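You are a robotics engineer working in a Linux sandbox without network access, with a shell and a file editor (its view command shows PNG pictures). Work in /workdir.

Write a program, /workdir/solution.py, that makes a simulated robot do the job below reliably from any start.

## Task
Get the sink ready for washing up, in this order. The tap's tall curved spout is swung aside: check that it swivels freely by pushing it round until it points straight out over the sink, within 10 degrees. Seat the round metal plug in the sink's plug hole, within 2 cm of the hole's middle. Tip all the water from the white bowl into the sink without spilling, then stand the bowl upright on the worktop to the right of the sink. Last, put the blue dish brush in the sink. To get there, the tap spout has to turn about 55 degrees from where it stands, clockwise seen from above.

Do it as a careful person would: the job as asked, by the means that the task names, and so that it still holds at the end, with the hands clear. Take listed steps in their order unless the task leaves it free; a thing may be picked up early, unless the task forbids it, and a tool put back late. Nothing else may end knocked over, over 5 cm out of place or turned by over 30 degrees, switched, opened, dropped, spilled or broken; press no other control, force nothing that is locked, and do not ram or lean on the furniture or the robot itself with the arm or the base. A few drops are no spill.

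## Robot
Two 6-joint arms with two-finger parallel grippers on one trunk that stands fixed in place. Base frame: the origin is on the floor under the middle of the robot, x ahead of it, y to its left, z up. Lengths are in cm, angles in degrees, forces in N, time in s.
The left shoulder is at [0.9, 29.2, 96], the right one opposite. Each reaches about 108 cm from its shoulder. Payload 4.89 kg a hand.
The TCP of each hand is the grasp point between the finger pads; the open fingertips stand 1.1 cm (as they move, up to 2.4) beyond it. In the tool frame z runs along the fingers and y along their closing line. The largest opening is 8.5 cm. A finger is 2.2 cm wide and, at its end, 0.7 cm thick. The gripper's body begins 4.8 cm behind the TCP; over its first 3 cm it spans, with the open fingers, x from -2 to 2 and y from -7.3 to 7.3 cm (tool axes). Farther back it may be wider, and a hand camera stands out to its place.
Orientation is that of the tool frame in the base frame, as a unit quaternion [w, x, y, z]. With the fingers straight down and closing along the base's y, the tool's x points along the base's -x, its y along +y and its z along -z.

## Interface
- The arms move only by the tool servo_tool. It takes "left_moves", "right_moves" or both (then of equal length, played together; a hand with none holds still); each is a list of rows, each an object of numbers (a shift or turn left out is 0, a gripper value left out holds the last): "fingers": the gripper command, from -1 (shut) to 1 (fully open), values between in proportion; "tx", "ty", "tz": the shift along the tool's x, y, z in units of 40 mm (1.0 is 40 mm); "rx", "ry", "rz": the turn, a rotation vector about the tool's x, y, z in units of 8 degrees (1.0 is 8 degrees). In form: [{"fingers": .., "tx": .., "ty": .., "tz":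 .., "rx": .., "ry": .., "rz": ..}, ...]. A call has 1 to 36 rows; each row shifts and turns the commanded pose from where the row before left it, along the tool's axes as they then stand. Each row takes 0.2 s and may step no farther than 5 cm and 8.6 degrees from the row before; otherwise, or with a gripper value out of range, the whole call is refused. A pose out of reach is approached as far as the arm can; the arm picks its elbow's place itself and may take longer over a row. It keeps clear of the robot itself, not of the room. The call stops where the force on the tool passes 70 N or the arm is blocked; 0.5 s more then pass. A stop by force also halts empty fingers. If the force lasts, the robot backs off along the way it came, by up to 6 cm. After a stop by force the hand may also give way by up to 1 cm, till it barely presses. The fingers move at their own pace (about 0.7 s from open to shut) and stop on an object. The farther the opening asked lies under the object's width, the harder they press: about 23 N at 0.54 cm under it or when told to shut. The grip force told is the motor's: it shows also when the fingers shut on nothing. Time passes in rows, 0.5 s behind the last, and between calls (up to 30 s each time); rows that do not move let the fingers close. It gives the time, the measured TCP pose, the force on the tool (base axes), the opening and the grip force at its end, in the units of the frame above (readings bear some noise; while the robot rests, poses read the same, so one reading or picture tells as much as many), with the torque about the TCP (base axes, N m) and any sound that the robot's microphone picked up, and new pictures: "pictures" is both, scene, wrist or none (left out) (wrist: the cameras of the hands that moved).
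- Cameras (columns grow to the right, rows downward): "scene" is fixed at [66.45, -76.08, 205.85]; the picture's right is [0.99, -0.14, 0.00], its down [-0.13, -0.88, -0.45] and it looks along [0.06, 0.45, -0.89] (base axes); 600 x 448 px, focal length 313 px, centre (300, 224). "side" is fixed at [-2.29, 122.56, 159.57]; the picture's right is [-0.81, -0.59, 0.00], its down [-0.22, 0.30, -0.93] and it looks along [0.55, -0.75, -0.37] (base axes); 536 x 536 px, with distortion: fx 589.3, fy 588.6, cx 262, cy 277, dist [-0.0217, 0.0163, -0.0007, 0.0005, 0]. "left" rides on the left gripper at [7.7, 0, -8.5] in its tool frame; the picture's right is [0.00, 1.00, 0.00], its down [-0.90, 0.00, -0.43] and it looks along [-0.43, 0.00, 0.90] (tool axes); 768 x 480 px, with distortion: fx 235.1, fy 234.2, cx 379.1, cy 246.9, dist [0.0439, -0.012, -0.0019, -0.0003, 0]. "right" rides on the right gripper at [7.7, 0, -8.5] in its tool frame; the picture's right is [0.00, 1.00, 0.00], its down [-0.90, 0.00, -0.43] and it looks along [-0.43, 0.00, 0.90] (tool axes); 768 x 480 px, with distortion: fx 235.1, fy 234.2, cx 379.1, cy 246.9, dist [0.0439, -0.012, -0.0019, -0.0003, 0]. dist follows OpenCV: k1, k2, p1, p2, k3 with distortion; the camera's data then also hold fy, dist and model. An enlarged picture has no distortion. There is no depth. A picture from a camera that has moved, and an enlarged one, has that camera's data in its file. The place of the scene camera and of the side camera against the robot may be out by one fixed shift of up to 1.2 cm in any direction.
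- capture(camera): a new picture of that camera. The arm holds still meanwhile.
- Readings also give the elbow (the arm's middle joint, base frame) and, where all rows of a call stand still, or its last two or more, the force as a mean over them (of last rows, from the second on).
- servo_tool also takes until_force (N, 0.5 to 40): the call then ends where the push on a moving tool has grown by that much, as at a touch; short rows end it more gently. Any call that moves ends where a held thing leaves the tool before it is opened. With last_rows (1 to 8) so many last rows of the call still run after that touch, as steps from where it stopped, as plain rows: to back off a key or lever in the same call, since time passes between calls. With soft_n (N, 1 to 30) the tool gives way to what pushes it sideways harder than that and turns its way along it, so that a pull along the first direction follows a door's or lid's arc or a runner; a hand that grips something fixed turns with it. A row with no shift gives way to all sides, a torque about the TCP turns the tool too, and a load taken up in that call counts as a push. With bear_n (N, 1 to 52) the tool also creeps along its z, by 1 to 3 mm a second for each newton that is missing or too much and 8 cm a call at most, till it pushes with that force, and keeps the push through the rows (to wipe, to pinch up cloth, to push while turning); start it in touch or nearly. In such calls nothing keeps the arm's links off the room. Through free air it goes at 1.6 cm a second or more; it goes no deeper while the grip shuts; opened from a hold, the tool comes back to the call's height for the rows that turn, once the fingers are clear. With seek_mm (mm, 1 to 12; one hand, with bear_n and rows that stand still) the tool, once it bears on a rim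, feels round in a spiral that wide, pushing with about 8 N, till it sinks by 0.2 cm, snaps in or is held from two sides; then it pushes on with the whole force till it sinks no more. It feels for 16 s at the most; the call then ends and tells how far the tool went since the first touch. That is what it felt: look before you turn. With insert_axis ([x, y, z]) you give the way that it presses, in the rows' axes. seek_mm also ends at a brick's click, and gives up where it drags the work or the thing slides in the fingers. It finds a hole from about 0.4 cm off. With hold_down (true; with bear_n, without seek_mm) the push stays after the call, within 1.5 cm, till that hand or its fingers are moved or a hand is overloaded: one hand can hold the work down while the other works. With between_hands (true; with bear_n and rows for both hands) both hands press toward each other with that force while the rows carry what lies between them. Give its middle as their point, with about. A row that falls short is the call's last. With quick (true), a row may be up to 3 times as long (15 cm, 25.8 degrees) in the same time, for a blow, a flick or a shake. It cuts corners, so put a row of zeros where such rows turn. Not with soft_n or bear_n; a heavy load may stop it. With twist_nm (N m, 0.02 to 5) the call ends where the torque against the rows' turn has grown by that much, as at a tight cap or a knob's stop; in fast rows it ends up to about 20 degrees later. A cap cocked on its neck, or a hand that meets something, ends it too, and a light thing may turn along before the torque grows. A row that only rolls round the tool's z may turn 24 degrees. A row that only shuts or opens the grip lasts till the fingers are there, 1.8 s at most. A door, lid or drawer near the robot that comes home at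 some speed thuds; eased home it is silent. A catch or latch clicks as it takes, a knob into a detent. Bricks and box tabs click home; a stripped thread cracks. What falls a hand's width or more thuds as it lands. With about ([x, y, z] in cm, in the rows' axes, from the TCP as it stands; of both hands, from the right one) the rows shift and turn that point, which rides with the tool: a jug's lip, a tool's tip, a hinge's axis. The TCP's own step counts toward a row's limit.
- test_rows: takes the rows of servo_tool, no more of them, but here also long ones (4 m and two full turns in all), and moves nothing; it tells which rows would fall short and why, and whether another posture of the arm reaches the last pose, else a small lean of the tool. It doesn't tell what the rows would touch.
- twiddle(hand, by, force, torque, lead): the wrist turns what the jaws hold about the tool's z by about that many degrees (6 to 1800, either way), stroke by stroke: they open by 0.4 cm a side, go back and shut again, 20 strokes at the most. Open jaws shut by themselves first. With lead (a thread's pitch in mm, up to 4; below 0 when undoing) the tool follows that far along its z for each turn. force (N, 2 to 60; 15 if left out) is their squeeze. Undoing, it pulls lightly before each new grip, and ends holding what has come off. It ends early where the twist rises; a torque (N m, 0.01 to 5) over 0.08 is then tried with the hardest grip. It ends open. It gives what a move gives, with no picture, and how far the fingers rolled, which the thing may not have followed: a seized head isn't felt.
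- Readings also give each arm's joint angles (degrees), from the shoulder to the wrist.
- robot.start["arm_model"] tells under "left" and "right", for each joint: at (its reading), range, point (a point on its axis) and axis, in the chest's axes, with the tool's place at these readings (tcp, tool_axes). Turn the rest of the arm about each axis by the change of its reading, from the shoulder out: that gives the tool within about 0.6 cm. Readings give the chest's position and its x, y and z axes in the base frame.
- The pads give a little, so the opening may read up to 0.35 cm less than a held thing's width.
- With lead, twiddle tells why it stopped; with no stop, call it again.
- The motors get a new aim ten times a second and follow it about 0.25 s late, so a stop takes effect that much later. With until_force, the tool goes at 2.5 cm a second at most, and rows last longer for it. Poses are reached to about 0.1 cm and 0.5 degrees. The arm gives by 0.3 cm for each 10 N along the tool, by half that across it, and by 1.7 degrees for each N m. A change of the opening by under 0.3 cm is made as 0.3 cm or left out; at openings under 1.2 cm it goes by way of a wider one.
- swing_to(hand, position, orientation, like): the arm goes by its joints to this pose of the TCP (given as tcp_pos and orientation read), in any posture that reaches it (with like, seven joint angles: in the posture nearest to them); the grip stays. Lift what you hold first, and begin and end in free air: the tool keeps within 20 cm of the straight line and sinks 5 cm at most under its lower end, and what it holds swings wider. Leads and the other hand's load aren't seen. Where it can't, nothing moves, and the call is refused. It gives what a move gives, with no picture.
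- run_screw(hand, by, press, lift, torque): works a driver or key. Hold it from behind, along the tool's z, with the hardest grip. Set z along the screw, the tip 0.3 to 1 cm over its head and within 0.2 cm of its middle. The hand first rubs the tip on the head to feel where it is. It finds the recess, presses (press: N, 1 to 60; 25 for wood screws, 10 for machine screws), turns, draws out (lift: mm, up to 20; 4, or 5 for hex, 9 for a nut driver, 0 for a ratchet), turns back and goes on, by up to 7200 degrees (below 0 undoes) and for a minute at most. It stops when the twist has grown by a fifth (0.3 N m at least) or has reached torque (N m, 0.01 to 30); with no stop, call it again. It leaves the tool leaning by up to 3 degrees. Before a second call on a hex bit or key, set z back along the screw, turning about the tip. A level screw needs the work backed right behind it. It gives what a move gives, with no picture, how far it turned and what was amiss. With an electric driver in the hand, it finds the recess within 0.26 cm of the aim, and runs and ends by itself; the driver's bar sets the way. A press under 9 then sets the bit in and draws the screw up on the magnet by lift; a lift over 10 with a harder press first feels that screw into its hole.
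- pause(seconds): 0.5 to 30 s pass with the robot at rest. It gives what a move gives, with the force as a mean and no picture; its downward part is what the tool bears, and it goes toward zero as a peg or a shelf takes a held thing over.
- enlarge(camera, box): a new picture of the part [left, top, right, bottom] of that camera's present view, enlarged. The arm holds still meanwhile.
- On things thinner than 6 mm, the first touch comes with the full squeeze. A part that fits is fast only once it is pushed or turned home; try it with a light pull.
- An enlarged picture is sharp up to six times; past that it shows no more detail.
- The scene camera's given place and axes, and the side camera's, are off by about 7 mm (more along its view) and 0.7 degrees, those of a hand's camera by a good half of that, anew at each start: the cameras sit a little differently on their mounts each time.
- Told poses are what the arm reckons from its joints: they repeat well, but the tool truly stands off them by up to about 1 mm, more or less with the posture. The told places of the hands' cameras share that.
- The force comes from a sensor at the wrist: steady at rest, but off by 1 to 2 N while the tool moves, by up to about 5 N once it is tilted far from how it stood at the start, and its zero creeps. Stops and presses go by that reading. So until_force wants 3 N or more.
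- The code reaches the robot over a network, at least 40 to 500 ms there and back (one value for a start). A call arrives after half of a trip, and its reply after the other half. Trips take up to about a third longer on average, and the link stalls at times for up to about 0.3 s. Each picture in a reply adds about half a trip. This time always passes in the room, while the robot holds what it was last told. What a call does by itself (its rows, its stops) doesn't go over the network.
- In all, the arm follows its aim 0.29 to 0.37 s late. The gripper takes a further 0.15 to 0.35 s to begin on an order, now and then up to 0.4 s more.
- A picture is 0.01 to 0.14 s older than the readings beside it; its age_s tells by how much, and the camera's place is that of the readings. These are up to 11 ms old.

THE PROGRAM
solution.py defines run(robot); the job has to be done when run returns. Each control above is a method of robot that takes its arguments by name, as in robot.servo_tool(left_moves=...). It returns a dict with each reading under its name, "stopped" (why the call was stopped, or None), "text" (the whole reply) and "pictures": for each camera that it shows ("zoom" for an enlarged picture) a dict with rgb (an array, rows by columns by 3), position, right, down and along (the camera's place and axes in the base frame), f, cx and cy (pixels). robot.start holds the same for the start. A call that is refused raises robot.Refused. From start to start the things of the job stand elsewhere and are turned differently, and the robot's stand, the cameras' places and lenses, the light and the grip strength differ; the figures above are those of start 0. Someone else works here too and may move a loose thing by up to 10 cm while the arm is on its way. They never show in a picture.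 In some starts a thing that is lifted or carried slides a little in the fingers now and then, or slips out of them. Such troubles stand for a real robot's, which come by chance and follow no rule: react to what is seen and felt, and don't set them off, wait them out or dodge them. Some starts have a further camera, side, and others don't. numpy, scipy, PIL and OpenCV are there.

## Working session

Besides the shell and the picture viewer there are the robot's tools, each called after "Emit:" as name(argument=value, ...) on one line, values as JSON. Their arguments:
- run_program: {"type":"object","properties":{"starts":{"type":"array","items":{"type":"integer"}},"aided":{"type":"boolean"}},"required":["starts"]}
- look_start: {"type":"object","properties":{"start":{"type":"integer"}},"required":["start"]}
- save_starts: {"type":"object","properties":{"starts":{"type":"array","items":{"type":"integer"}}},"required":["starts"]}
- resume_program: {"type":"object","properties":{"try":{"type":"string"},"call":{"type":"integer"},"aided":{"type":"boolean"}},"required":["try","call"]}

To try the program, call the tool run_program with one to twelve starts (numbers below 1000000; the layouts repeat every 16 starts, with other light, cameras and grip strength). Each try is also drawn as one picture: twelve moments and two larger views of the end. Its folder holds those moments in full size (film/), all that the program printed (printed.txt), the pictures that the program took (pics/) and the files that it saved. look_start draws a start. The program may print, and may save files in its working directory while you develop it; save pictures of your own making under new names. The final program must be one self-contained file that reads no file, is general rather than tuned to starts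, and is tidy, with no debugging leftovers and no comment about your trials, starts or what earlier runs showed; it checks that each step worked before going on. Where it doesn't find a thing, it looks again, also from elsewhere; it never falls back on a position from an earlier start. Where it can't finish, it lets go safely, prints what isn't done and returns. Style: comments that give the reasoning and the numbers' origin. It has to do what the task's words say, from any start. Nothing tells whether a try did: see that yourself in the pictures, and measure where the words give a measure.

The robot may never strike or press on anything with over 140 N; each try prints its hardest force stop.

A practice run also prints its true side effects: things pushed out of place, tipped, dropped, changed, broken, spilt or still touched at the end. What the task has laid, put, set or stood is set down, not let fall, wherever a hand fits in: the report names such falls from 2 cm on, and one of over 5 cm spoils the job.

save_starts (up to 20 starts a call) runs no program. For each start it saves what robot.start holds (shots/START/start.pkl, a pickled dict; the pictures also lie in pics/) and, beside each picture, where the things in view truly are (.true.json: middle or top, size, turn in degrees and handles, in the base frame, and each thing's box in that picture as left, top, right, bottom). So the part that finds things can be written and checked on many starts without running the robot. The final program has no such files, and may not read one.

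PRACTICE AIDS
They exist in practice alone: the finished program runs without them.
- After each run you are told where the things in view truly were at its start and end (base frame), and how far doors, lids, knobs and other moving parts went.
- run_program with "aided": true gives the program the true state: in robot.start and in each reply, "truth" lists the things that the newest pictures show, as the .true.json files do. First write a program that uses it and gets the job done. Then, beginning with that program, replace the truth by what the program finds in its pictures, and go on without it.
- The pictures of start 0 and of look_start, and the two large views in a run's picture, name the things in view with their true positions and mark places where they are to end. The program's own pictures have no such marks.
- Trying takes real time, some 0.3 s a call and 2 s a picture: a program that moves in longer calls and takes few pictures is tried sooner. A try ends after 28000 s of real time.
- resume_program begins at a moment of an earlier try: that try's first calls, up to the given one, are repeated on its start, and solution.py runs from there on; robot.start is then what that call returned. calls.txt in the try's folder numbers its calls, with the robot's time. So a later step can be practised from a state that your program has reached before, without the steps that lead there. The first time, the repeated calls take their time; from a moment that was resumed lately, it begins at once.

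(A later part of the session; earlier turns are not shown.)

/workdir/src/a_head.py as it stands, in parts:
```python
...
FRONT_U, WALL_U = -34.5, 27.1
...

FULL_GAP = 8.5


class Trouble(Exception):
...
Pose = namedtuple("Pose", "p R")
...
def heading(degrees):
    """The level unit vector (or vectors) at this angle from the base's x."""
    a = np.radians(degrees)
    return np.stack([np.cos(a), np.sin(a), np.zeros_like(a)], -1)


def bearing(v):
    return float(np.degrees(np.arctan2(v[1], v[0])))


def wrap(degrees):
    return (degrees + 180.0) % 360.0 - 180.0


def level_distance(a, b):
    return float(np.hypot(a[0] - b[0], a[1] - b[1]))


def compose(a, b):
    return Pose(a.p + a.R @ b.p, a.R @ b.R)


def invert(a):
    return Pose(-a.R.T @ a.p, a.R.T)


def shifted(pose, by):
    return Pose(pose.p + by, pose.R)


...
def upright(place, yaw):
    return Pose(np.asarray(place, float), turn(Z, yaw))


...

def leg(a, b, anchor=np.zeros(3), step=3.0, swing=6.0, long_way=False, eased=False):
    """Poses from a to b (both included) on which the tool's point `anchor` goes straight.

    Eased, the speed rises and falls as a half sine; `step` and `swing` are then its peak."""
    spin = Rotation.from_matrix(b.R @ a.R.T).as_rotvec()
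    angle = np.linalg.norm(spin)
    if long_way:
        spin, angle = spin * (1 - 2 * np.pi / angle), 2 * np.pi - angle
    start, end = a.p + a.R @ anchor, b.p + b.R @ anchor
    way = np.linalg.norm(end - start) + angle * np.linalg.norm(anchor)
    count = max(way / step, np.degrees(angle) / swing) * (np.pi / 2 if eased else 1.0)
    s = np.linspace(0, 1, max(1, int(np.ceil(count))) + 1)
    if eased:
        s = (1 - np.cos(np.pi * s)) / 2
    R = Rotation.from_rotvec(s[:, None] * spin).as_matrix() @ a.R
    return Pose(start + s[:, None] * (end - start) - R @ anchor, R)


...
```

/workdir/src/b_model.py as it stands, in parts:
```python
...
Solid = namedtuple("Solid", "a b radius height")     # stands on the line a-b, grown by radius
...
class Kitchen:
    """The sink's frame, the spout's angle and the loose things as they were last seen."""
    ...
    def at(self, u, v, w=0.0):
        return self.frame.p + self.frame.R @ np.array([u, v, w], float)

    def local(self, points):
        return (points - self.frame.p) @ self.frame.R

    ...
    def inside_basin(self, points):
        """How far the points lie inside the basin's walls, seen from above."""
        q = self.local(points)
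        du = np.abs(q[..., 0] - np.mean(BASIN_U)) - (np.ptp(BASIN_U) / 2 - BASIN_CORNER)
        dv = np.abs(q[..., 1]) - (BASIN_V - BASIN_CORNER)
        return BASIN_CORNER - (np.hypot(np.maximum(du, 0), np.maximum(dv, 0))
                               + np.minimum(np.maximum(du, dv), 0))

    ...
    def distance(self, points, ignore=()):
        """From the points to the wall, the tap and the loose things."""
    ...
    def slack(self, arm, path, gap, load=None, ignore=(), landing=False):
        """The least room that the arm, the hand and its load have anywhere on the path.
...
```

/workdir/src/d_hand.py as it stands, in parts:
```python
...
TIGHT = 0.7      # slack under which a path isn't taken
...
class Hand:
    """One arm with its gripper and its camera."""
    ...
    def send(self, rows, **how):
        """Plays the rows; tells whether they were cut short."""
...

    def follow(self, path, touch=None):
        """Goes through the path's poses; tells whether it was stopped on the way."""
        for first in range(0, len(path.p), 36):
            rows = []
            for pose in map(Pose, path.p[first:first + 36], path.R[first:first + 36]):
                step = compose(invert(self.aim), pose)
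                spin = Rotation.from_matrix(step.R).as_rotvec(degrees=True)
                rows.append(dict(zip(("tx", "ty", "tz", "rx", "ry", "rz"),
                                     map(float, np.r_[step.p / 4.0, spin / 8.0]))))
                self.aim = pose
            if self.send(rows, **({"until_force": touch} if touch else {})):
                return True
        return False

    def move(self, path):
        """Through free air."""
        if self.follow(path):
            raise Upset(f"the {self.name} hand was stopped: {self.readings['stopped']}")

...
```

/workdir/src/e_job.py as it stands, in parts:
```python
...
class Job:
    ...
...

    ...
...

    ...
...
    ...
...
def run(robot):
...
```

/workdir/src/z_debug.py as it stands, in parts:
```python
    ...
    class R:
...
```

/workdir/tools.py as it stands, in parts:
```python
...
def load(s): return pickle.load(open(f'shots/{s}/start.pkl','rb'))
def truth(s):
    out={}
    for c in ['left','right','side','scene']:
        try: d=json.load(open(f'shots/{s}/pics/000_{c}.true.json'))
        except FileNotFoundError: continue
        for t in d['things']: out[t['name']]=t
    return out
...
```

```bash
            view.camera = shifted(told, tool.R @ np.median(self.shifts, 0))
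        balls = hand_balls(self.gap())[:9]
        view.hide(np.c_[tool.p + balls[:, :3] @ tool.R.T, balls[:, 3] + 0.3])
        return view


def over_rim(kitchen, pose):
    """The pose drawn back along the fingers till it is clear of the basin, if it is in it."""
    depth = kitchen.top + 8.0 - pose.p[2]
    return backed(pose, depth / -pose.R[2, 2]) if depth > 9.0 else pose


def route(kitchen, hand, goal, step=4.0, swing=8.0, anchor=np.zeros(3)):
    """The shortest of a few ways to the goal that has room: straight, or lifted on the way and,
    if need be, drawn toward the robot."""
    start, end = over_rim(kitchen, hand.aim), over_rim(kitchen, goal)
    how = dict(step=step, swing=swing, anchor=anchor, eased=True)

    def slack(path):
        return kitchen.slack(hand.arm, path, hand.gap(), hand.load)

    def lifted(pose, w, u):
        q = kitchen.local(pose.p)
        return Pose(kitchen.at(min(q[0], u), q[1], max(q[2], w)), pose.R)

    # No way has more room than its ends.
    wanted = min(ROOMY, slack(leg(start, start)) - 0.3, slack(leg(end, end)) - 0.3)
    best, most = None, -np.inf
    for u, w in itertools.product((np.inf, -18.0, -30.0), (0.0, 12.0, 20.0, 28.0, 36.0)):
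        a, b = lifted(start, w, u), lifted(end, w, u)
        spin = Rotation.from_matrix(b.R @ a.R.T).magnitude()
        for long_way in (False, True)[:1 + (spin > 0.5)]:
            path = joined([leg(start, a, **how), leg(a, b, long_way=long_way, **how),
                           leg(b, end, **how)])
            room = slack(path)
            if room > most:
                best, most = path, room
            if most >= wanted:
                break
        if most >= wanted:
            break
    if most < min(TIGHT, wanted - 0.5):
        raise Trouble(f"the {hand.name} hand has no free way")
    return joined([leg(hand.aim, start, **how), best, leg(end, goal, **how)])
E
cat > src/e_job.py <<'E'
# --------------------------------------------------------------------------------------------
# The three things that are carried
# --------------------------------------------------------------------------------------------

def plug_hold(lean):
    """The pads round the knob, whose middle lies 0.85 cm from their tips: that leaves the tips
    0.5 cm over the disc. The tool leans in the plane of the pads, which keeps the plug level."""
    R = tool_axes(0, lean, 0)
    return Pose(KNOB_H * Z - (tip_reach(2 * KNOB_R) - 0.85) * R[:, 2], R)


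def brush_hold(yaw, lean, x=-3.5):
    """Across the thick part of the handle, with the tips 0.7 cm over the ground."""
    R = tool_axes(yaw, lean, yaw)
    tips = np.array([x, 0, 0.7 + 0.6 * abs(np.sin(np.radians(lean)))])
    return Pose(tips - tip_reach(2.3) * R[:, 2], R)


def bowl_hold(side):
    """Astride the wall at the bowl's -x, with the camera to one side or the other.

    Pinched at the rim, the full bowl droops. So the pads go 32 degrees down the wall's arc
    (radius 8.45, about r 1.05, h 8.8) and lie nearly along it; the rim then bears on a finger's
    root, and the bowl stays level."""
    z, x = np.sin(np.radians(37)) * X - np.cos(np.radians(37)) * Z, -side * Y
    wall = (8.8 - 8.45 * np.sin(np.radians(32))) * Z - (1.05 + 8.45 * np.cos(np.radians(32))) * X
    return Pose(wall - 0.5 * z, np.array([x, np.cross(z, x), z]).T)


def plug_solids(frame):
    return [Solid(frame.p, frame.p, PLUG_R, 0.8), Solid(frame.p, frame.p, KNOB_R, 2.7)]


def bowl_solids(frame):
    return [Solid(frame.p, frame.p, BOWL_R, BOWL_H)]


def brush_solids(frame):
    tail, middle, head = (frame.p + x * frame.R[:, 0] for x in (-11.5, -2.0, BRUSH_HEAD_X))
    return [Solid(tail, middle, 1.2, 2.8), Solid(middle, head, 1.0, 3.9),
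            Solid(head, head, 2.7, 3.9)]


# round: it looks the same from all sides; hover: how far back along the fingers the last look is
# taken; open_gap: with which the fingers come and go; held: the gaps that tell that it is held.
Thing = namedtuple("Thing", "name find find_sunk solids balls holds round hover open_gap held")

PLUG = Thing("plug", find_plug, find_sunk_plug, plug_solids, plug_balls(),
             [plug_hold(lean) for lean in (0, 10, -10, 18, -18, 26, 34, 40)],
             True, 8.0, 4.4, (1.3, 2.5))
BOWL = Thing("bowl", find_bowl, None, bowl_solids, bowl_balls(),
             [bowl_hold(side) for side in (1, -1)], True, 10.0, 4.5, (0.4, 3.0))
BRUSH = Thing("brush", find_brush, find_brush, brush_solids, brush_balls(),
              [brush_hold(yaw, lean) for lean in (0, 12, -12, 24, -24) for yaw in (0, 180)],
              False, 10.0, 5.0, (1.1, 3.0))

LIFT = 4.0       # how far a thing is lifted straight up, and from how high it is felt down

Way = namedtuple("Way", "hand hold start goal room")


def turned(place, step=15):
    """A round thing at this place, turned every way."""
    return [upright(place, yaw) for yaw in range(0, 360, step)]


# --------------------------------------------------------------------------------------------
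# The job
# --------------------------------------------------------------------------------------------

class Job:
    def __init__(self, robot):
        self.left, self.right = Hand(robot, "left"), Hand(robot, "right")
        self.kitchen = None
        self.seen = {}           # each thing's frame, as long as it is known
        self.clutter = None
        self.hole = None
        self.busy = None         # the hand that is out over the worktop

    # ---- moving about ----

    def parked(self, hand):
        """At the height and reach that the hands start with, out at the arm's own side."""
        return Pose(np.array([35.0, -56.0 * hand.arm.side, 126.0]), tool_axes(0))

    def park(self):
        hand, self.busy = self.busy, None
        if hand is not None:
            hand.move(route(self.kitchen, hand, self.parked(hand)))

    def travel(self, hand, goal, **how):
        if self.busy is not hand:
            self.park()
            self.busy = hand
        hand.move(route(self.kitchen, hand, goal, **how))

    def slack(self, hand, poses, gap, **how):
        return self.kitchen.slack(hand.arm, through(poses, step=5.0), gap, **how)

    def look_from(self, hand, u, v, w, yaw=0.0, lean=10.0):
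        self.travel(hand, Pose(self.kitchen.at(u, v, w), tool_axes(yaw, lean, yaw)))
        return hand.look()

    # ---- finding ----

    def survey(self):
        """Finds the sink, and then what stands to the right of it."""
        for hand in (self.left, self.right):
            hand.grip(FULL_GAP)
        self.right.go(self.parked(self.right), step=4.0)
        self.busy = self.left
        # 37 cm over a worktop, the wide lens takes in all of it that the arms reach.
        for x, y in ((62.0, 20.0), (55.0, 0.0), (55.0, 40.0)):
            self.left.go(Pose(np.array([x, y, USUAL_TOP + 37]), tool_axes(0, 8, 0)), step=4.0)
            view = self.left.look()
            frame = find_sink(view)
            if frame is not None:
                break
        else:
            raise Trouble("the sink isn't in sight")
        self.kitchen = Kitchen(frame)
        # Till it is measured, the spout may be anywhere that it can swing.
        self.kitchen.spout = list(range(-60, 61, 15))
        for thing in (BOWL, PLUG, BRUSH):
            self.spot(thing, view)
        self.spot_bottle(view)

    def spot_bottle(self, view):
        bottle = find_bottle(view, self.kitchen.places()[0])
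        if bottle is not None:
            self.kitchen.solids["bottle"] = [Solid(bottle.p, bottle.p, BOTTLE_R + 0.5, BOTTLE_H)]

    def note(self, thing, frame):
        self.seen[thing.name] = frame
        self.kitchen.solids[thing.name] = [] if frame is None else thing.solids(frame)
        return frame

    def spot(self, thing, view, near=None, within=np.inf):
        """Seeks the thing in this view, and notes where it is if it shows."""
        worktop, floor = self.kitchen.places(near, within)
        frame = thing.find(view, worktop)
        if frame is None and thing.find_sunk:
            frame = thing.find_sunk(view, self.kitchen.floor_in_sight(view.camera.p, floor))
        return frame and self.note(thing, frame)

    def survey_right(self):
        view = self.look_from(self.right, -27, -50, 39, lean=12)
        self.spot_bottle(view)
        self.clutter = find_clutter(view, self.kitchen.places(self.kitchen.at(-8, -50), 40)[0])
        return view

    def where(self, thing):
        """Where the thing was last seen; if that isn't known, it is sought."""
        if self.seen.get(thing.name) is not None:
            return self.seen[thing.name]
        stations = [(self.left, -22, 0, 30), (self.right, -27, -50, 39), (self.left, -27, 45, 37),
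                    (self.right, -18, -30, 32), (self.right, -18, -66, 32),
                    (self.left, -22, -20, 30), (self.left, -18, 62, 32)]
        for hand, u, v, w in sorted(stations, key=lambda station: station[0] is not self.busy):
            frame = self.spot(thing, self.look_from(hand, u, v, w))
            if frame is not None:
                return frame
        raise Trouble(f"the {thing.name} isn't to be found")

    # ---- picking and placing ----

    def grasp_room(self, hand, thing, frame, hold):
        """The slack of coming to the thing at this frame, and of leaving it there."""
        grasp = compose(frame, hold)
        hover = backed(grasp, thing.hover)
        room = self.slack(hand, [hover, grasp], thing.open_gap, ignore=[thing.name], landing=True)
        if room < TIGHT:
            return room
        return min(room, self.slack(hand, [over_rim(self.kitchen, hover), hover], FULL_GAP))

    def load_room(self, hand, thing, frame, hold):
        """The slack of lifting the thing from this frame, or of lowering it there."""
        grasp = compose(frame, hold)
        above = shifted(grasp, LIFT * Z)
        return self.slack(hand, [over_rim(self.kitchen, above), above, grasp], thing.held[1],
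                          load=carried(thing.balls, hold), ignore=[thing.name], landing=True)

    def best_frame(self, hand, thing, frames, hold, lying=False):
        """The first of the frames that is roomy, else the roomiest, and its slack."""
        if thing.round:
            # The wrist is least twisted, and the reach longest, with the hand facing outward.
            frames = sorted(frames, key=lambda frame: abs(wrap(
                bearing(frame.R[:, 0]) - hand.arm.outward(frame.p))))
        best, most = None, -np.inf
        for frame in frames:
            room = self.grasp_room(hand, thing, frame, hold)
            if room > most and not lying:
                room = min(room, self.load_room(hand, thing, frame, hold))
            if room > most:
                best, most = frame, room
            if most >= ROOMY:
                break
        return best, min(most, ROOMY)

    def best_way(self, hand, thing, frame, goals, holds=None):
        """How this hand best takes the thing from its frame to one of the goals, or None."""
        starts = turned(frame.p) if thing.round else [frame]
        best = Way(hand, None, None, None, TIGHT)
        for hold in holds or thing.holds:
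            start, room = self.best_frame(hand, thing, starts, hold, lying=True)
            if room > best.room:
                goal, goal_room = self.best_frame(hand, thing, goals, hold)
                if min(room, goal_room) > best.room:
                    best = Way(hand, hold, start, goal, min(room, goal_room))
        return best if best.hold is not None else None

    def holding(self, hand, thing):
        return thing.held[0] < hand.gap() < thing.held[1]

    def pick(self, thing, way):
        """Takes the thing and lifts it."""
        hand, start = way.hand, way.start
        self.travel(hand, backed(compose(start, way.hold), thing.hover))
        # It may have been moved meanwhile, by up to 10 cm.
        frame = self.spot(thing, hand.look(), start.p, 14.0)
        if frame is None:
            self.note(thing, None)
            raise Upset(f"the {thing.name} isn't where it was")
        frame = Pose(frame.p, start.R) if thing.round else frame
        if np.linalg.norm(frame.p - start.p) > 1.5 or frame.R[:, 0] @ start.R[:, 0] < 0.99:
            raise Upset(f"the {thing.name} has been moved")
        grasp = compose(frame, way.hold)
        hand.grip(thing.open_gap)
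        hand.go(backed(grasp, thing.hover - 3.0))
        try:
            if hand.feel(backed(grasp, 1.5), 5.0, 0.4) or hand.feel(grasp, 5.0, 0.2):
                # A touch just short of the grasp is the ground, or the plug's disc.
                if np.linalg.norm(hand.aim.p - grasp.p) > 0.9:
                    raise Upset(f"the fingers met something on the way to the {thing.name}")
                hand.go(shifted(hand.aim, 0.3 * Z))
            hand.grip(0.0)
            if not self.holding(hand, thing):
                raise Upset(f"the fingers missed the {thing.name}")
        except Upset:
            self.let_go(hand, thing)
            raise
        self.note(thing, None)
        hand.thing, hand.load = thing, carried(thing.balls, way.hold)
        hand.go(shifted(hand.aim, LIFT * Z), step=0.8)

    def carry(self, hand, goal, **how):
        self.travel(hand, goal, **how)
        if not self.holding(hand, hand.thing):
            raise Upset(f"the {hand.thing.name} slipped out of the fingers")

    def place(self, thing, way, goal, **how):
        """Sets the thing down by touch, leaves it and tells where it then is seen."""
        hand, pose = way.hand, compose(goal, way.hold)
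        self.carry(hand, shifted(pose, LIFT * Z), **how)
        if not (hand.feel(shifted(pose, 1.0 * Z), 5.0, 0.35)
                or hand.feel(shifted(pose, -2.0 * Z), 5.0, 0.2)):
            raise Upset(f"the {thing.name} met no ground")
        self.let_go(hand, thing)
        return self.spot(thing, hand.look(), goal.p, 14.0)

    def let_go(self, hand, thing):
        hand.grip(thing.open_gap)
        hand.thing = hand.load = None
        self.note(thing, None)
        hand.follow(leg(hand.aim, backed(hand.aim, thing.hover), step=1.5, eased=True))
        hand.grip(FULL_GAP)

    def shift(self, thing, way):
        self.pick(thing, way)
        return self.place(thing, way, way.goal, step=3.0)

    def recover(self):
        """Empties the hand that is out: what it still holds is set down right below."""
        hand = self.busy
        if hand is None or hand.thing is None:
            return
        if self.holding(hand, hand.thing):
            hand.feel(shifted(hand.aim, -40.0 * Z), 5.0, 0.35)
        self.let_go(hand, hand.thing)

    def insist(self, step):
        """Takes a step till it reports that its outcome is seen to hold."""
        for _ in range(10):
            try:
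                if step():
                    return
            except Upset as upset:
                print("Taking it up anew:", upset)
                self.recover()
        raise Trouble("it didn't come right in ten tries")

    def room_at(self, places, apart_from):
        """How far each place is from the clutter, the other things and the worktop's edges."""
        q = self.kitchen.local(places)
        flange = np.hypot(np.maximum(np.abs(q[:, 0]) - FLANGE_U, 0),
                          np.maximum(np.abs(q[:, 1]) - FLANGE_V, 0))
        return np.min([KDTree(self.clutter).query(places)[0], flange, q[:, 0] - FRONT_U,
                       self.kitchen.distance(places, ["spout", *apart_from])], 0)

    # ---- the spout ----

    def measure_spout(self):
        """From two sides, as from one the spout looks alike at two angles."""
        views = []
        for v, yaw in ((26, -38), (-4, 0), (12, -18)):
            views.append(self.look_from(self.left, -16, v, 31, yaw, 70))
            angle = find_spout(views, self.kitchen) if len(views) > 1 else None
            if angle is not None:
                self.kitchen.spout = [angle]
                return angle
        raise Trouble("the spout isn't in sight")

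    def push_pose(self, angle, yaw, way, grip):
        """Shut fingers, nearly level, with their flank against the piece that hangs down.

        They point along `yaw` and push clockwise if `way` is 1. The tube's middle is half a
        finger and its own radius from theirs, and `grip` beyond the TCP."""
        R = tool_axes(yaw, 75, yaw) @ turn(Z, -90 * way)
        return Pose(self.kitchen.spout_end(angle, 23.5) - R @ [-1.1 - SPOUT_TUBE, 0, grip], R)

    def best_push(self, angle):
        """The push that brings the spout nearest to straight: hand, where it starts, its arc."""
        way, best, least = np.sign(angle), None, np.inf
        for hand, yaw, grip, share in itertools.product(
                (self.right, self.left), range(-60, 61, 5), (0.2, 1.0), (0.0, 0.3, 0.6)):
            angles = np.linspace(angle, share * angle, int(abs(angle) / 2) + 2)
            # The flank has to face the way the tube goes, or the tube slides off it.
            slant = np.abs(self.kitchen.yaw + angles - yaw).max()
            if slant > 45:
                continue
            arc = [self.push_pose(a, yaw, way, grip) for a in angles]
            ready = shifted(arc[0], 3.0 * arc[0].R[:, 0])
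            clear = shifted(arc[-1], 3.0 * arc[0].R[:, 0])
            room = self.slack(hand, [backed(ready, 10), ready, *arc[::5], arc[-1], clear,
                                     backed(clear, 10)], 0.0, ignore=["spout"])
            cost = abs(share * angle) + 0.1 * slant + 2 * grip - 2 * min(room, ROOMY)
            if room > TIGHT and cost < least:
                best, least = (hand, ready, arc, clear), cost
        if best is None:
            raise Trouble("the spout is out of reach")
        return best

    def straighten_spout(self):
        angle = self.measure_spout()
        if abs(angle) < 5.0:             # half of what is allowed; the measure is good to 2
            return True
        hand, ready, arc, clear = self.best_push(angle)
        self.travel(hand, backed(ready, 10))
        hand.grip(0.0)
        hand.go(ready, step=2.0)
        self.kitchen.spout = list(np.linspace(angle, 0, 5))
        # A free spout takes under 1 N; one that resists 15 N is not to be forced.
        stuck = hand.follow(through([hand.aim, *arc], step=0.7), touch=15.0)
        hand.go(shifted(hand.aim, clear.p - arc[-1].p), step=1.5)
        hand.go(backed(hand.aim, 10))
        hand.grip(FULL_GAP)
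        if stuck:
            raise Trouble("the spout doesn't swivel freely")
        return False

    # ---- the plug ----

    def look_at_hole(self):
        """From close by, with the hole in the clear between the camera and the fingertips."""
        return self.look_from(self.left, -7, 0, -4, 0, 15)

    def find_hole(self):
        self.hole = find_hole(self.look_at_hole(), self.kitchen)
        return self.hole is not None

    def seat_plug(self):
        plug = self.where(PLUG)
        if np.linalg.norm(plug.p - self.hole) < 1.0:     # half of what is allowed
            return True
        seats = turned(self.hole)
        way = self.best_way(self.left, PLUG, plug, seats)
        if way is None or way.room < 2.0:
            # Only the left hand reaches the hole, so the right one brings the plug over.
            way = self.relay(PLUG, plug, self.plug_stops(), seats) or way
        if way is None:
            raise Trouble("the plug is out of reach")
        self.shift(PLUG, way)
        return False

    def plug_stops(self):
        """Bare places by the sink's right side, those nearest to the left arm first."""
        places = np.array([self.kitchen.at(u, v) for u in range(-26, 1, 3) for v in range(-33, -50, -3)])
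        room = np.minimum(self.room_at(places, ["plug"]), 6.5)
        order = np.argsort(0.1 * np.linalg.norm(places - self.left.arm.base, axis=1) - room)
        return [turned(places[i]) for i in order[:8] if room[i] > PLUG_R + 0.5]

    def relay(self, thing, frame, stops, goals):
        """The best way to a stop from which the left hand can take the thing on to its goal."""
        best, most = None, -np.inf
        for stop in stops:
            onward = self.best_way(self.left, thing, stop[0], goals)
            if onward is None or onward.room <= most or level_distance(stop[0].p, frame.p) < 3:
                continue
            for hand in (self.left, self.right):
                way = self.best_way(hand, thing, frame, stop)
                if way is not None and min(way.room, onward.room) > most:
                    best, most = way, min(way.room, onward.room)
            if most > 2.5:
                break
        return best

    # ---- the bowl ----

    def bowl_stands(self, apart_from):
        """Places to the right of the sink with all of the bowl clear of it, the best first."""
        places = np.array([self.kitchen.at(u, v) for u in range(-22, 8, 3) for v in range(-42, -62, -3)])
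        room = np.minimum(self.room_at(places, ["bowl", *apart_from]), BOWL_R + 4)
        order = np.argsort(0.1 * np.linalg.norm(places - self.left.arm.base, axis=1) - room)
        return [places[i] for i in order if room[i] > BOWL_R + 1]

    def brush_rests(self):
        """On the floor of the basin, across it, between the plug and the front wall."""
        return [upright(self.kitchen.at(u, v, -BASIN_DEPTH), self.kitchen.yaw + yaw)
                for u in (-9.5, -8.0) for v in (0, 4, -4) for yaw in (90, -90)]

    def make_room(self):
        """Sees that the bowl has a place, and that the brush can be fetched once it is there."""
        view = self.survey_right()
        brush = self.spot(BRUSH, view) or self.where(BRUSH)
        bowl = self.seen.get("bowl")
        try:
            for place in self.bowl_stands([])[:6]:
                self.note(BOWL, upright(place, 0))
                way = self.best_way(self.left, BRUSH, brush, self.brush_rests())
                if way is not None and way.room > 2.0:
                    self.stand = place
                    return True
        finally:
            self.note(BOWL, bowl)
        way = self.relay(BRUSH, brush, self.brush_stops(), self.brush_rests())
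        if way is None:
            raise Trouble("there is no room for the bowl")
        self.shift(BRUSH, way)
        return False

    def brush_stops(self):
        """On the strip of worktop in front of the sink."""
        u = (FRONT_U - FLANGE_U) / 2 + 0.5
        return [[upright(self.kitchen.at(u, v), self.kitchen.yaw + yaw)]
                for v in (-14, -19) for yaw in (90, -90)]

    def pour_path(self, hold, yaw, u, v, tilts):
        """The bowl turns about its lip, which points along `yaw` and sinks as the water runs."""
        poses = []
        for tilt in tilts:
            R = turn(Z, self.kitchen.yaw + yaw) @ turn(Y, tilt)
            lip = self.kitchen.at(u, v, 11.5 - 7.0 * tilt / 100.0)
            poses.append(compose(Pose(lip - R @ [BOWL_R, 0, BOWL_H], R), hold))
        return poses

    def best_pour(self):
        best, most = None, TIGHT
        for (hold, yaws), u, v in itertools.product(
                zip(BOWL.holds, ((-90, -80, -100), (90, 80, 100))), (-11.0, -12.0), (5, 0, 8, -4)):
            for yaw in yaws:
                pour = (yaw, u, -v * np.sign(yaw))
                room = self.slack(self.left, self.pour_path(hold, *pour, range(0, 101, 10)), 2.0,
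                                  load=carried(BOWL.balls, hold), ignore=["bowl"])
                if room > most + 0.3:
                    best, most = (hold, pour), room
        if best is None:
            raise Trouble("there is no room to tip the bowl")
        return best

    def empty_bowl(self):
        hand = self.left
        hold, pour = self.best_pour()
        way = self.best_way(hand, BOWL, self.where(BOWL), turned(self.stand), [hold])
        if way is None:
            raise Trouble("the bowl is out of reach")
        self.pick(BOWL, way)
        gently = dict(step=2.0, swing=5.0, anchor=invert(hold).p)
        self.carry(hand, self.pour_path(hold, *pour, [0])[0], **gently)
        hand.look()
        hand.move(through(self.pour_path(hold, *pour, np.arange(0, 100.1, 1.25))))
        hand.wait(3.0)
        hand.move(through(self.pour_path(hold, *pour, np.arange(100, 44, -5))))
        hand.look()
        hand.move(through(self.pour_path(hold, *pour, np.arange(45, -1, -5))))
        bowl = self.place(BOWL, way, way.goal, step=3.0, anchor=invert(hold).p)
        return bowl is not None

    # ---- the brush ----

    def put_brush(self):
        brush = self.where(BRUSH)
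        if brush.p[2] < self.kitchen.top - BASIN_DEPTH / 2:
            return True
        way = (self.best_way(self.left, BRUSH, brush, self.brush_rests())
               or self.relay(BRUSH, brush, self.brush_stops(), self.brush_rests()))
        if way is None:
            raise Trouble("the brush is out of reach")
        self.shift(BRUSH, way)
        return False

    def prepare_plug(self):
        self.insist(self.find_hole)
        view = self.survey_right()
        self.spot(PLUG, view)
        self.spot(BRUSH, view)


def run(robot):
    job = Job(robot)
    try:
        job.survey()
        job.insist(job.straighten_spout)
        job.prepare_plug()
        job.insist(job.seat_plug)
        job.look_at_hole()
        job.insist(job.make_room)
        job.insist(job.empty_bowl)
        job.insist(job.put_brush)
        job.look_at_hole()
    except (Trouble, Upset) as trouble:
        print("Not done:", trouble)
        job.recover()
    job.park()
E
sed -i 's/^from scipy.optimize import least_squares/from scipy.spatial import KDTree/' src/a_head.py
sed -i 's/        self.load = None             # balls round what it carries, in the tool frame/        self.thing = None            # what it carries,\n        self.load = None             # and balls round that in the tool frame/' src/d_hand.py
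cat > src/z_debug.py <<'E'


# ---- debugging (not in the final file) ----
import pickle as _pk, time as _time
np.set_printoptions(precision=2, suppress=True, linewidth=200)
_LOG = open("log.txt", "w")
def _log(*a): print(*a, file=_LOG, flush=True)
def _f(x):
    if isinstance(x, Way): return f"Way({x.hand.name} lean={np.degrees(np.arccos(-x.hold.R[2,2])):.0f} start={_f(x.start)} goal={_f(x.goal)} room={x.room:.1f})"
    if isinstance(x, Pose): return f"<{np.round(x.p,2)} {bearing(x.R[:,0]):.0f}>"
    if isinstance(x, Thing): return x.name
    if isinstance(x, Hand): return x.name
    if isinstance(x, View): return f"view{getattr(x,'n','')}"
    if isinstance(x, float): return f"{x:.2f}"
    if isinstance(x, np.ndarray): return str(np.round(x, 2)) if x.size < 5 else f"array{x.shape}"
    if isinstance(x, (list, tuple)): return "[" + ",".join(map(_f, x)) + "]" if len(x) < 5 else f"list{len(x)}"
    return str(x)
_Q = []
_search = search
def search(*a, **k):
    r = _search(*a, **k); _Q.append(round(r[1], 2)); return r
def _trace(cls, name, before=False):
    fn = getattr(cls, name) if cls else globals()[name]
    def g(*a, **k):
        args = " ".join(_f(x) for x in a[1 if cls is Job else 0:])
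        if before: _log(f"> {name} {args}")
        _Q.clear(); t = _time.process_time()
        r = fn(*a, **k)
        if not before: _log(f"  {name} {args} -> {_f(r)} q={_Q} {_time.process_time()-t:.1f}s")
        return r
    setattr(cls, name, g) if cls else globals().__setitem__(name, g)
for _n in "spot spot_bottle best_way relay best_pour measure_spout find_hole".split(): _trace(Job, _n)
for _n in "straighten_spout seat_plug make_room empty_bowl put_brush pick place recover park".split(): _trace(Job, _n, True)
for _n in "find_sink find_hole".split(): _trace(None, _n)
_N = [0]
_send, _look, _route = Hand.send, Hand.look, route
def _tr(r):
    return " ".join(f"{t['name']}:{t.get('centre')}/{t.get('yaw', t.get('now'))}/{t.get('tilt','')}" for t in r.get("truth") or [] if t["name"] in ("plug", "dish brush", "washing-up bowl", "tap spout"))
def _s(self, rows, **how):
    aim = self.aim; r = _send(self, rows, **how); l = self.readings; n = self.name; _N[0] += 1; P = self.pose()
    extra = [x for x in l["text"].split("\n") if not x.startswith(("t:", "left", "right", "chest", "truth"))]
    _log(f"    #{_N[0]} t={l['t']:.0f} {n[0]} rows={len(rows)} {how or ''} at={np.round(P.p,1)} e={np.linalg.norm(P.p-aim.p):.2f}/{np.degrees(Rotation.from_matrix(P.R@aim.R.T).magnitude()):.1f} F={l[n+'_ft_force']} gap={self.gap()} gf={l[n+'_gripper_force']}", "SHORT" if r else "", " ".join(extra)[:160])
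    return r
def _l(self):
    cap = self.robot.capture; got = {}
    class R:
        def capture(s, **k): got["r"] = cap(**k); return got["r"]
    robot, self.robot = self.robot, R()
    try: v = _look(self)
    finally: self.robot = robot
    _N[0] += 1; v.n = _N[0]
    pic = {k: x for k, x in got["r"]["pictures"][self.name].items() if k != "rgb"}
    _pk.dump(dict(pic=pic, camera=tuple(v.camera), tool=tuple(self.pose()), gap=self.gap(), truth=got["r"].get("truth"), hand=self.name, frame=tuple(_JOB[0].kitchen.frame) if _JOB[0].kitchen else None), open(f"view{v.n:03d}.pkl", "wb"))
    _log(f"    #{v.n} look {self.name} shift={np.median(self.shifts,0) if self.shifts else None} n={len(self.shifts)}", _tr(got["r"]))
    return v
def route(kitchen, hand, goal, **how):
    t = _time.process_time(); p = _route(kitchen, hand, goal, **how)
    _log(f"    route {hand.name} rows={len(p.p)} slack={kitchen.slack(hand.arm, p, hand.gap(), hand.load):.1f} {_time.process_time()-t:.1f}s")
    return p
_wait = Hand.wait
def _w(self, s): _N[0] += 1; _wait(self, s); _log(f"    #{_N[0]} wait F={self.readings.get(self.name+'_mean force')} gap={self.gap()}")
Hand.send, Hand.look, Hand.wait = _s, _l, _w
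_JOB = []
_init = Job.__init__
def _i(self, robot): _init(self, robot); _JOB.append(self)
Job.__init__ = _i
_print = print
def print(*a, **k):
    _print(*a, **k)
    if "file" not in k: _print("!!", *a, file=_LOG, flush=True)
E
cat > build.py <<'E'
import sys
parts=['a_head','b_model','c_vision','d_hand','e_job']
s='\n\n'.join(open(f'src/{n}.py').read().strip('\n')+'\n' for n in parts)
if 'final' not in sys.argv: s+=open('src/z_debug.py').read()
open('solution.py','w').write(s); compile(s,'solution.py','exec'); print(len(s.split('\n')),'lines')
E
python3 build.py
```

```text
1403 lines
```

```bash
cd /workdir && cat > mock.py <<'E'
import sys,time,os
from tools import load,truth
exec('\n\n'.join(open(f'/workdir/src/{n}.py').read() for n in ['a_head','b_model','c_vision','d_hand','e_job']))
np.set_printoptions(precision=1,suppress=True,linewidth=200)
BOT={0:22.6,2:22.6,3:10.2,5:12.3,6:11.2,7:1.8,8:22.6,10:8.6,12:11.7,14:10.8,1:12,4:22.6,9:10,11:22.6,13:10,15:22}
class Fake:
    class Refused(Exception): pass
    def __init__(s,n,rng=None):
        s.start=load(n); T=truth(n); s.r=dict(s.start); s.t=0; s.calls=0
        s.frame=upright(np.array(T['kitchen sink plug hole']['top'])+17*Z,0)
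        g=lambda k: upright(np.r_[T[k]['centre'][:2],91.],T[k]['yaw'])
        s.things={'plug':g('plug'),'bowl':g('washing-up bowl'),'brush':g('dish brush')}
        s.bottle=s.frame.p+[BOT[n],-39,0]; s.spout=55.; s.held={}; s.min=99; s.log=[]
        if rng is not None:
            k=Kitchen(s.frame)
            name=rng.choice(list(s.things))
            for _ in range(500):
                f=s.things[name]; f=shifted(f,rng.uniform(4,10)*heading(rng.uniform(0,360)))
                B={'plug':PLUG,'bowl':BOWL,'brush':BRUSH}
                k.solids={o:B[o].solids(x) for o,x in s.things.items() if o!=name}; k.solids['bottle']=[Solid(s.bottle,s.bottle,2.9,20)]
                k.solids['sponge']=[Solid(k.at(5,-65),k.at(10,-65),3.5,3.2)]
                b=B[name].balls; P=f.p+b[:,:3]@f.R.T; q=k.local(P)
                if (k.distance(P)-b[:,3]).min()>0.5 and q[:,0].min()>FRONT_U and np.all((np.abs(q[:,1])>27)|(q[:,0]<-26)): s.things[name]=f; s.log.append(f'moved {name} to {k.local(f.p)}'); break
    def servo_tool(s,left_moves=None,right_moves=None,until_force=None):
        h='left' if left_moves else 'right'; rows=left_moves or right_moves; assert 1<=len(rows)<=36
        w,x,y,z=s.r[h+'_orientation']; P=Pose(np.array(s.r[h+'_tcp_pos'],float),Rotation.from_quat([x,y,z,w]).as_matrix()); stop=None
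        s.calls+=1; s.t+=0.8
        for r in rows:
            d=np.array([r.get(k,0) for k in('tx','ty','tz')])*4; w=np.array([r.get(k,0) for k in('rx','ry','rz')])*8
            assert np.linalg.norm(d)<=5 and np.linalg.norm(w)<=8.6,(d,w)
            P=compose(P,Pose(d,Rotation.from_rotvec(w,degrees=True).as_matrix())); s.t+=.2
            if 'fingers' in r:
                gap=(r['fingers']+1)/2*8.52
                if gap<0.1:
                    for n,f in s.things.items():
                        if np.linalg.norm(f.p-P.p)<(11 if n=='bowl' else 6): s.held[h]=(n,compose(invert(P),f)); gap=1.9
                elif h in s.held:
                    n=s.held.pop(h)[0]; f=s.things[n]; s.things[n]=upright([*f.p[:2],91 if f.p[2]>85 else 74],bearing(f.R[:,0])); s.log.append(f'{h[0]}:{n}->{Kitchen(s.frame).local(f.p)[:2]}')
                s.r[h+'_finger_gap']=gap
            if h in s.held:
                n,rel=s.held[h]; f=s.things[n]=compose(P,rel)
                if until_force and f.p[2]<(74 if Kitchen(s.frame).inside_basin(f.p)>0 else 91): stop='touch'; break
        if until_force==15:
            q=P.p+P.R@[-2.2,0,.6]-s.frame.p-[20.5,0,0]; s.spout=wrap(bearing(q)-180); s.log.append(f'{h[0]}:spout->{s.spout:.0f}')
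        x,y,z,w=Rotation.from_matrix(P.R).as_quat(); s.r[h+'_tcp_pos']=list(P.p); s.r[h+'_orientation']=[w,x,y,z]; s.r['stopped']=stop
        return dict(s.r)
    def pause(s,seconds): s.t+=seconds; return dict(s.r)
def fakelook(self): F.looks+=1; return None
Hand.look=fakelook
find_sink=lambda v:F.frame
find_hole=lambda v,k:F.frame.p-17*Z
find_spout=lambda v,k:F.spout
find_bottle=lambda v,p:upright(F.bottle,0)
water_in=lambda v,f:False
def find_clutter(v,P):
    q=P-F.frame.p; return P[((q[:,1]<-66)&(q[:,0]<-1.4))|((abs(q[:,0]-7.7)<5)&(abs(q[:,1]+65)<3.5))|((q[:,0]>F.bottle[0]-F.frame.p[0]-3)&(abs(q[:,1]+39)<3.5))]
def spot(self,thing,view,near=None,within=np.inf):
    f=F.things[thing.name]
    if near is not None and level_distance(f.p,near)>within: return None
    return self.note(thing,upright(f.p,0) if thing.round else f)
Job.spot=spot
_route=route
def route(k,h,g,**how):
    p=_route(k,h,g,**how); sl=k.slack(h.arm,p,h.gap(),h.load)
    if sl<1.5: F.log.append(f'[{h.name[0]} route {sl:.1f} to {k.local(g.p)}]')
    return p
_pick=Job.pick
def pick(self,thing,way): F.log.append(f'({thing.name} lean {np.degrees(np.arccos(-way.hold.R[2,2])):.0f} room {way.room:.1f})'); return _pick(self,thing,way)
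Job.pick=pick
_bp=Job.best_pour
def bp(self):
    r=_bp(self); F.log.append(f'pour{r[1]}'); return r
Job.best_pour=bp
if __name__=='__main__':
    seeds=[int(a) for a in sys.argv[1:]] or range(16)
    for n in seeds:
        F=Fake(n%16,np.random.default_rng(n) if n>15 else None); F.looks=0; t=time.process_time(); run(F)
        print(n,f'cpu {time.process_time()-t:.0f} sim {F.t:.0f} calls {F.calls} looks {F.looks}',' '.join(F.log),flush=True)
E
timeout 570 python3 mock.py 0 6 2>&1 | tail -20
```

```text
0 cpu 3 sim 367 calls 96 looks 20 l:spout->26 l:spout->-0 [l route 1.0 to [-7.  0. -4.]] [l route 1.0 to [-52.3  31.   35. ]] (plug lean 10 room 3.5) r:plug->[-26. -33.] (plug lean 26 room 3.3) l:plug->[0. 0.] [l route 1.0 to [-7.  0. -4.]] [l route 1.0 to [-52.3  31.   35. ]] pour(-90, -11.0, np.int64(5)) (bowl lean 37 room 2.7) l:bowl->[  5. -48.] (brush lean 0 room 3.5) l:brush->[-9.5  4. ] [l route 1.0 to [-7.  0. -4.]] [l route 1.0 to [-52.3  31.   35. ]]
6 cpu 3 sim 412 calls 113 looks 23 r:spout->26 r:spout->1 [l route 1.0 to [-7.  0. -4.]] [l route 1.0 to [-57.3  36.   35. ]] (plug lean 34 room 3.5) l:plug->[-26. -36.] (plug lean 26 room 3.5) l:plug->[ 0. -0.] [l route 1.0 to [-7.  0. -4.]] [l route 1.0 to [-57.3  36.   35. ]] (brush lean 0 room 3.5) r:brush->[-29.5 -14. ] pour(-100, -11.0, np.int64(5)) (bowl lean 37 room 3.5) l:bowl->[-19. -42.] (brush lean 0 room 3.5) l:brush->[-9.5  4. ] [l route 1.0 to [-7.  0. -4.]] [l route 1.0 to [-57.3  36.   35. ]]
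```

```bash
cd /workdir && python3 - <<'E'
s=open('src/e_job.py').read()
s=s.replace("""            for hand in (self.left, self.right):
                way = self.best_way(hand, thing, frame, stop)
                if way is not None and min(way.room, onward.room) > most:""","""            for hand in (self.right, self.left):
                way = self.best_way(hand, thing, frame, stop)
                if way is not None and min(way.room, onward.room) > most + 0.5:""")
s=s.replace("""        best = Way(hand, None, None, None, TIGHT)
        for hold in holds or thing.holds:
            start, room = self.best_frame(hand, thing, starts, hold, lying=True)
            if room > best.room:
                goal, goal_room = self.best_frame(hand, thing, goals, hold)
                if min(room, goal_room) > best.room:
                    best = Way(hand, hold, start, goal, min(room, goal_room))
        return best if best.hold is not None else None""","""        best, needed = None, TIGHT
        for hold in holds or thing.holds:
            start, room = self.best_frame(hand, thing, starts, hold, lying=True)
            if room > needed:
                goal, goal_room = self.best_frame(hand, thing, goals, hold)
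                if min(room, goal_room) > needed:
                    best = Way(hand, hold, start, goal, min(room, goal_room))
                    needed = best.room + 0.7     # later holds lean more, so have to be worth it
        return best""")
s=s.replace("return self.look_from(self.left, -7, 0, -4, 0, 15)","return self.look_from(self.left, -4, 0, -4, 0, 15)")
open('src/e_job.py','w').write(s)
E
timeout 570 python3 mock.py 2>&1 | tail -20
```

```text
0 cpu 2 sim 351 calls 95 looks 20 l:spout->26 l:spout->-0 (plug lean 10 room 3.5) r:plug->[-26. -33.] (plug lean 26 room 3.3) l:plug->[0. 0.] pour(-90, -11.0, np.int64(5)) (bowl lean 37 room 2.7) l:bowl->[  5. -48.] (brush lean 0 room 3.4) l:brush->[-9.5 -0. ]
1 cpu 2 sim 368 calls 98 looks 21 r:spout->26 r:spout->-1 (plug lean 26 room 3.5) l:plug->[-0.  0.] (brush lean 0 room 3.5) r:brush->[-29.5 -14. ] pour(-90, -11.0, np.int64(5)) (bowl lean 37 room 3.5) l:bowl->[-19. -42.] (brush lean 0 room 3.4) l:brush->[-9.5  0. ]
2 cpu 2 sim 371 calls 99 looks 20 r:spout->26 r:spout->-1 (plug lean 0 room 3.5) r:plug->[-20. -36.] (plug lean 26 room 3.5) l:plug->[-0. -0.] pour(-100, -11.0, np.int64(5)) (bowl lean 37 room 3.5) l:bowl->[-13. -42.] (brush lean 0 room 3.4) l:brush->[-9.5  0. ]
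3 cpu 2 sim 352 calls 95 looks 21 l:spout->26 l:spout->-0 (plug lean 26 room 3.3) l:plug->[ 0. -0.] (brush lean 0 room 3.5) r:brush->[-29.5 -14. ] pour(-90, -11.0, np.int64(5)) (bowl lean 37 room 3.5) l:bowl->[-19. -42.] (brush lean 0 room 3.4) l:brush->[-9.5  0. ]
4 cpu 3 sim 369 calls 97 looks 20 r:spout->26 r:spout->-1 (plug lean 10 room 3.3) r:plug->[-23. -39.] (plug lean 26 room 3.4) l:plug->[0. 0.] pour(-90, -11.0, np.int64(5)) (bowl lean 37 room 3.5) l:bowl->[-19. -48.] (brush lean 24 room 2.3) l:brush->[-9.5  4. ]
5 cpu 2 sim 383 calls 101 looks 21 r:spout->26 r:spout->-1 (plug lean 26 room 3.5) l:plug->[ 0. -0.] (brush lean 0 room 3.5) r:brush->[-29.5 -14. ] pour(-90, -11.0, np.int64(5)) (bowl lean 37 room 3.5) l:bowl->[-19. -42.] (brush lean 0 room 3.4) l:brush->[-9.5 -0. ]
6 cpu 3 sim 405 calls 111 looks 23 r:spout->26 r:spout->1 (plug lean 0 room 3.5) r:plug->[-26. -36.] (plug lean 26 room 3.5) l:plug->[0. 0.] (brush lean 0 room 3.5) r:brush->[-29.5 -14. ] pour(-100, -11.0, np.int64(5)) (bowl lean 37 room 3.5) l:bowl->[-19. -42.] (brush lean 0 room 3.4) l:brush->[-9.5  0. ]
7 cpu 3 sim 375 calls 98 looks 20 r:spout->26 r:spout->-1 (plug lean 0 room 3.5) r:plug->[-20. -36.] (plug lean 26 room 3.5) l:plug->[-0. -0.] pour(-90, -11.0, np.int64(5)) (bowl lean 37 room 3.4) l:bowl->[-10. -51.] (brush lean 24 room 3.5) l:brush->[-9.5  4. ]
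8 cpu 3 sim 370 calls 98 looks 20 r:spout->26 r:spout->-1 (plug lean 18 room 3.5) r:plug->[-26. -39.] (plug lean 26 room 3.5) l:plug->[ 0. -0.] pour(-100, -11.0, np.int64(5)) (bowl lean 37 room 3.5) l:bowl->[-16. -51.] (brush lean 24 room 2.2) l:brush->[-9.5  4. ]
9 cpu 3 sim 407 calls 111 looks 23 r:spout->26 r:spout->1 (plug lean 0 room 3.5) r:plug->[-26. -33.] (plug lean 26 room 3.5) l:plug->[-0.  0.] (brush lean 0 room 3.5) r:brush->[-29.5 -14. ] pour(-100, -11.0, np.int64(5)) (bowl lean 37 room 3.5) l:bowl->[-19. -42.] (brush lean 0 room 3.4) l:brush->[-9.5  0. ]
10 cpu 3 sim 383 calls 101 looks 20 r:spout->26 r:spout->-1 (plug lean 0 room 3.5) r:plug->[-26. -45.] (plug lean 26 room 3.5) l:plug->[ 0. -0.] pour(-100, -11.0, np.int64(5)) (bowl lean 37 room 3.5) l:bowl->[-16. -54.] (brush lean 24 room 2.6) l:brush->[-9.5 -4. ]
11 cpu 3 sim 412 calls 113 looks 23 r:spout->26 r:spout->-1 (plug lean 10 room 3.5) r:plug->[-26. -33.] (plug lean 26 room 3.5) l:plug->[-0.  0.] (brush lean 0 room 3.5) r:brush->[-29.5 -14. ] pour(-90, -11.0, np.int64(5)) (bowl lean 37 room 3.5) l:bowl->[-19. -42.] (brush lean 0 room 3.4) l:brush->[-9.5  0. ]
12 cpu 3 sim 402 calls 111 looks 23 r:spout->26 r:spout->-1 (plug lean 10 room 3.5) r:plug->[-26. -36.] (plug lean 26 room 3.5) l:plug->[0. 0.] (brush lean 0 room 3.5) r:brush->[-29.5 -14. ] pour(-100, -11.0, np.int64(5)) (bowl lean 37 room 3.5) l:bowl->[-19. -42.] (brush lean 0 room 3.4) l:brush->[-9.5  0. ]
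13 cpu 3 sim 367 calls 97 looks 20 r:spout->26 r:spout->-1 (plug lean 0 room 3.5) r:plug->[-26. -42.] (plug lean 26 room 3.5) l:plug->[0. 0.] pour(-90, -11.0, np.int64(5)) (bowl lean 37 room 3.5) l:bowl->[-13. -48.] (brush lean 24 room 2.3) l:brush->[-9.5  4. ]
14 cpu 2 sim 374 calls 99 looks 21 r:spout->26 r:spout->-1 (plug lean 26 room 3.5) l:plug->[-0. -0.] (brush lean 0 room 3.5) r:brush->[-29.5 -14. ] pour(-90, -11.0, np.int64(5)) (bowl lean 37 room 3.5) l:bowl->[-19. -42.] (brush lean 0 room 3.4) l:brush->[-9.5  0. ]
15 cpu 3 sim 373 calls 98 looks 20 r:spout->26 r:spout->-1 (plug lean 0 room 3.5) r:plug->[-26. -42.] (plug lean 26 room 3.5) l:plug->[0. 0.] pour(-90, -11.0, np.int64(5)) (bowl lean 37 room 3.5) l:bowl->[  2. -42.] (brush lean 12 room 3.5) l:brush->[-9.5  4. ]
```

```bash
cd /workdir && python3 - <<'E'
s=open('src/a_head.py').read()
a=s.index("def leg(")
s=s[:a]+'''def leg(a, b, anchor=np.zeros(3), step=3.0, swing=7.0, long_way=False, eased=False):
    """Poses from a to b (both included) on which the tool's point `anchor` goes straight.

    Eased, the speed rises and falls as a half sine, once for each call that the leg takes;
    `step` and `swing` are then its peak."""
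    spin = Rotation.from_matrix(b.R @ a.R.T).as_rotvec()
    angle = np.linalg.norm(spin)
    if long_way:
        spin, angle = spin * (1 - 2 * np.pi / angle), 2 * np.pi - angle
    start, end = a.p + a.R @ anchor, b.p + b.R @ anchor
    way = np.linalg.norm(end - start) + angle * np.linalg.norm(anchor)
    count = max(way / step, np.degrees(angle) / swing, 0.1) * (np.pi / 2 if eased else 1.0)
    calls = int(np.ceil(count / (CALL_ROWS - 2))) if eased else 1
    s = np.linspace(0, calls, calls * int(np.ceil(count / calls)) + 1)
    if eased:
        s = (s // 1 + (1 - np.cos(np.pi * (s % 1))) / 2) / calls
    R = Rotation.from_rotvec(s[:, None] * spin).as_matrix() @ a.R
    return Pose(start + s[:, None] * (end - start) - R @ anchor, R)


def joined(legs):
    return Pose(*(np.concatenate([parts[0][:1]] + [part[1:] for part in parts])
                  for parts in zip(*legs)))


def through(poses, **how):
    """The straight legs through these poses, as one path."""
    return joined([leg(a, b, **how) for a, b in zip(poses, poses[1:])])
'''
s=s.replace("FULL_GAP = 8.5\n","FULL_GAP = 8.5\nCALL_ROWS = 36\n")
open('src/a_head.py','w').write(s)
s=open('src/d_hand.py').read()
a=s.index("    def follow("); b=s.index("    def move(")
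s=s[:a]+'''    def follow(self, path, touch=None):
        """Goes through the path's poses; tells whether it was stopped on the way."""
        poses = list(map(Pose, *path))
        while poses:
            steps = [compose(invert(a), b) for a, b in zip([self.aim] + poses, poses[:CALL_ROWS])]
            rows = np.array([[*step.p / 4.0, *Rotation.from_matrix(step.R).as_rotvec(True) / 8.0]
                             for step in steps])
            if len(poses) > CALL_ROWS:
                # The arm halts between calls: let that be where it is slow anyway.
                speed = np.linalg.norm(rows, axis=1)
                rows = rows[:np.flatnonzero(speed < speed[4:].min() + 0.1)[-1] + 1]
            self.aim, poses = poses[len(rows) - 1], poses[len(rows):]
            rows = [dict(zip(("tx", "ty", "tz", "rx", "ry", "rz"), row)) for row in rows.tolist()]
            if self.send(rows, **({"until_force": touch} if touch else {})):
                return True
        return False

'''+s[b:]
open('src/d_hand.py','w').write(s)
s=open('src/e_job.py').read()
s=s.replace("np.arange(0, 100.1, 1.25)","np.arange(0, 100.1, 1.0)")
open('src/e_job.py','w').write(s)
E
python3 mock.py 1 && python3 build.py
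```

```text
1 cpu 2 sim 319 calls 90 looks 21 r:spout->-1 (plug lean 26 room 3.5) l:plug->[-0.  0.] (brush lean 0 room 3.5) r:brush->[-29.5 -14. ] pour(-90, -11.0, np.int64(5)) (bowl lean 37 room 3.5) l:bowl->[-19. -42.] (brush lean 0 room 3.4) l:brush->[-9.5  0. ]
1411 lines
```

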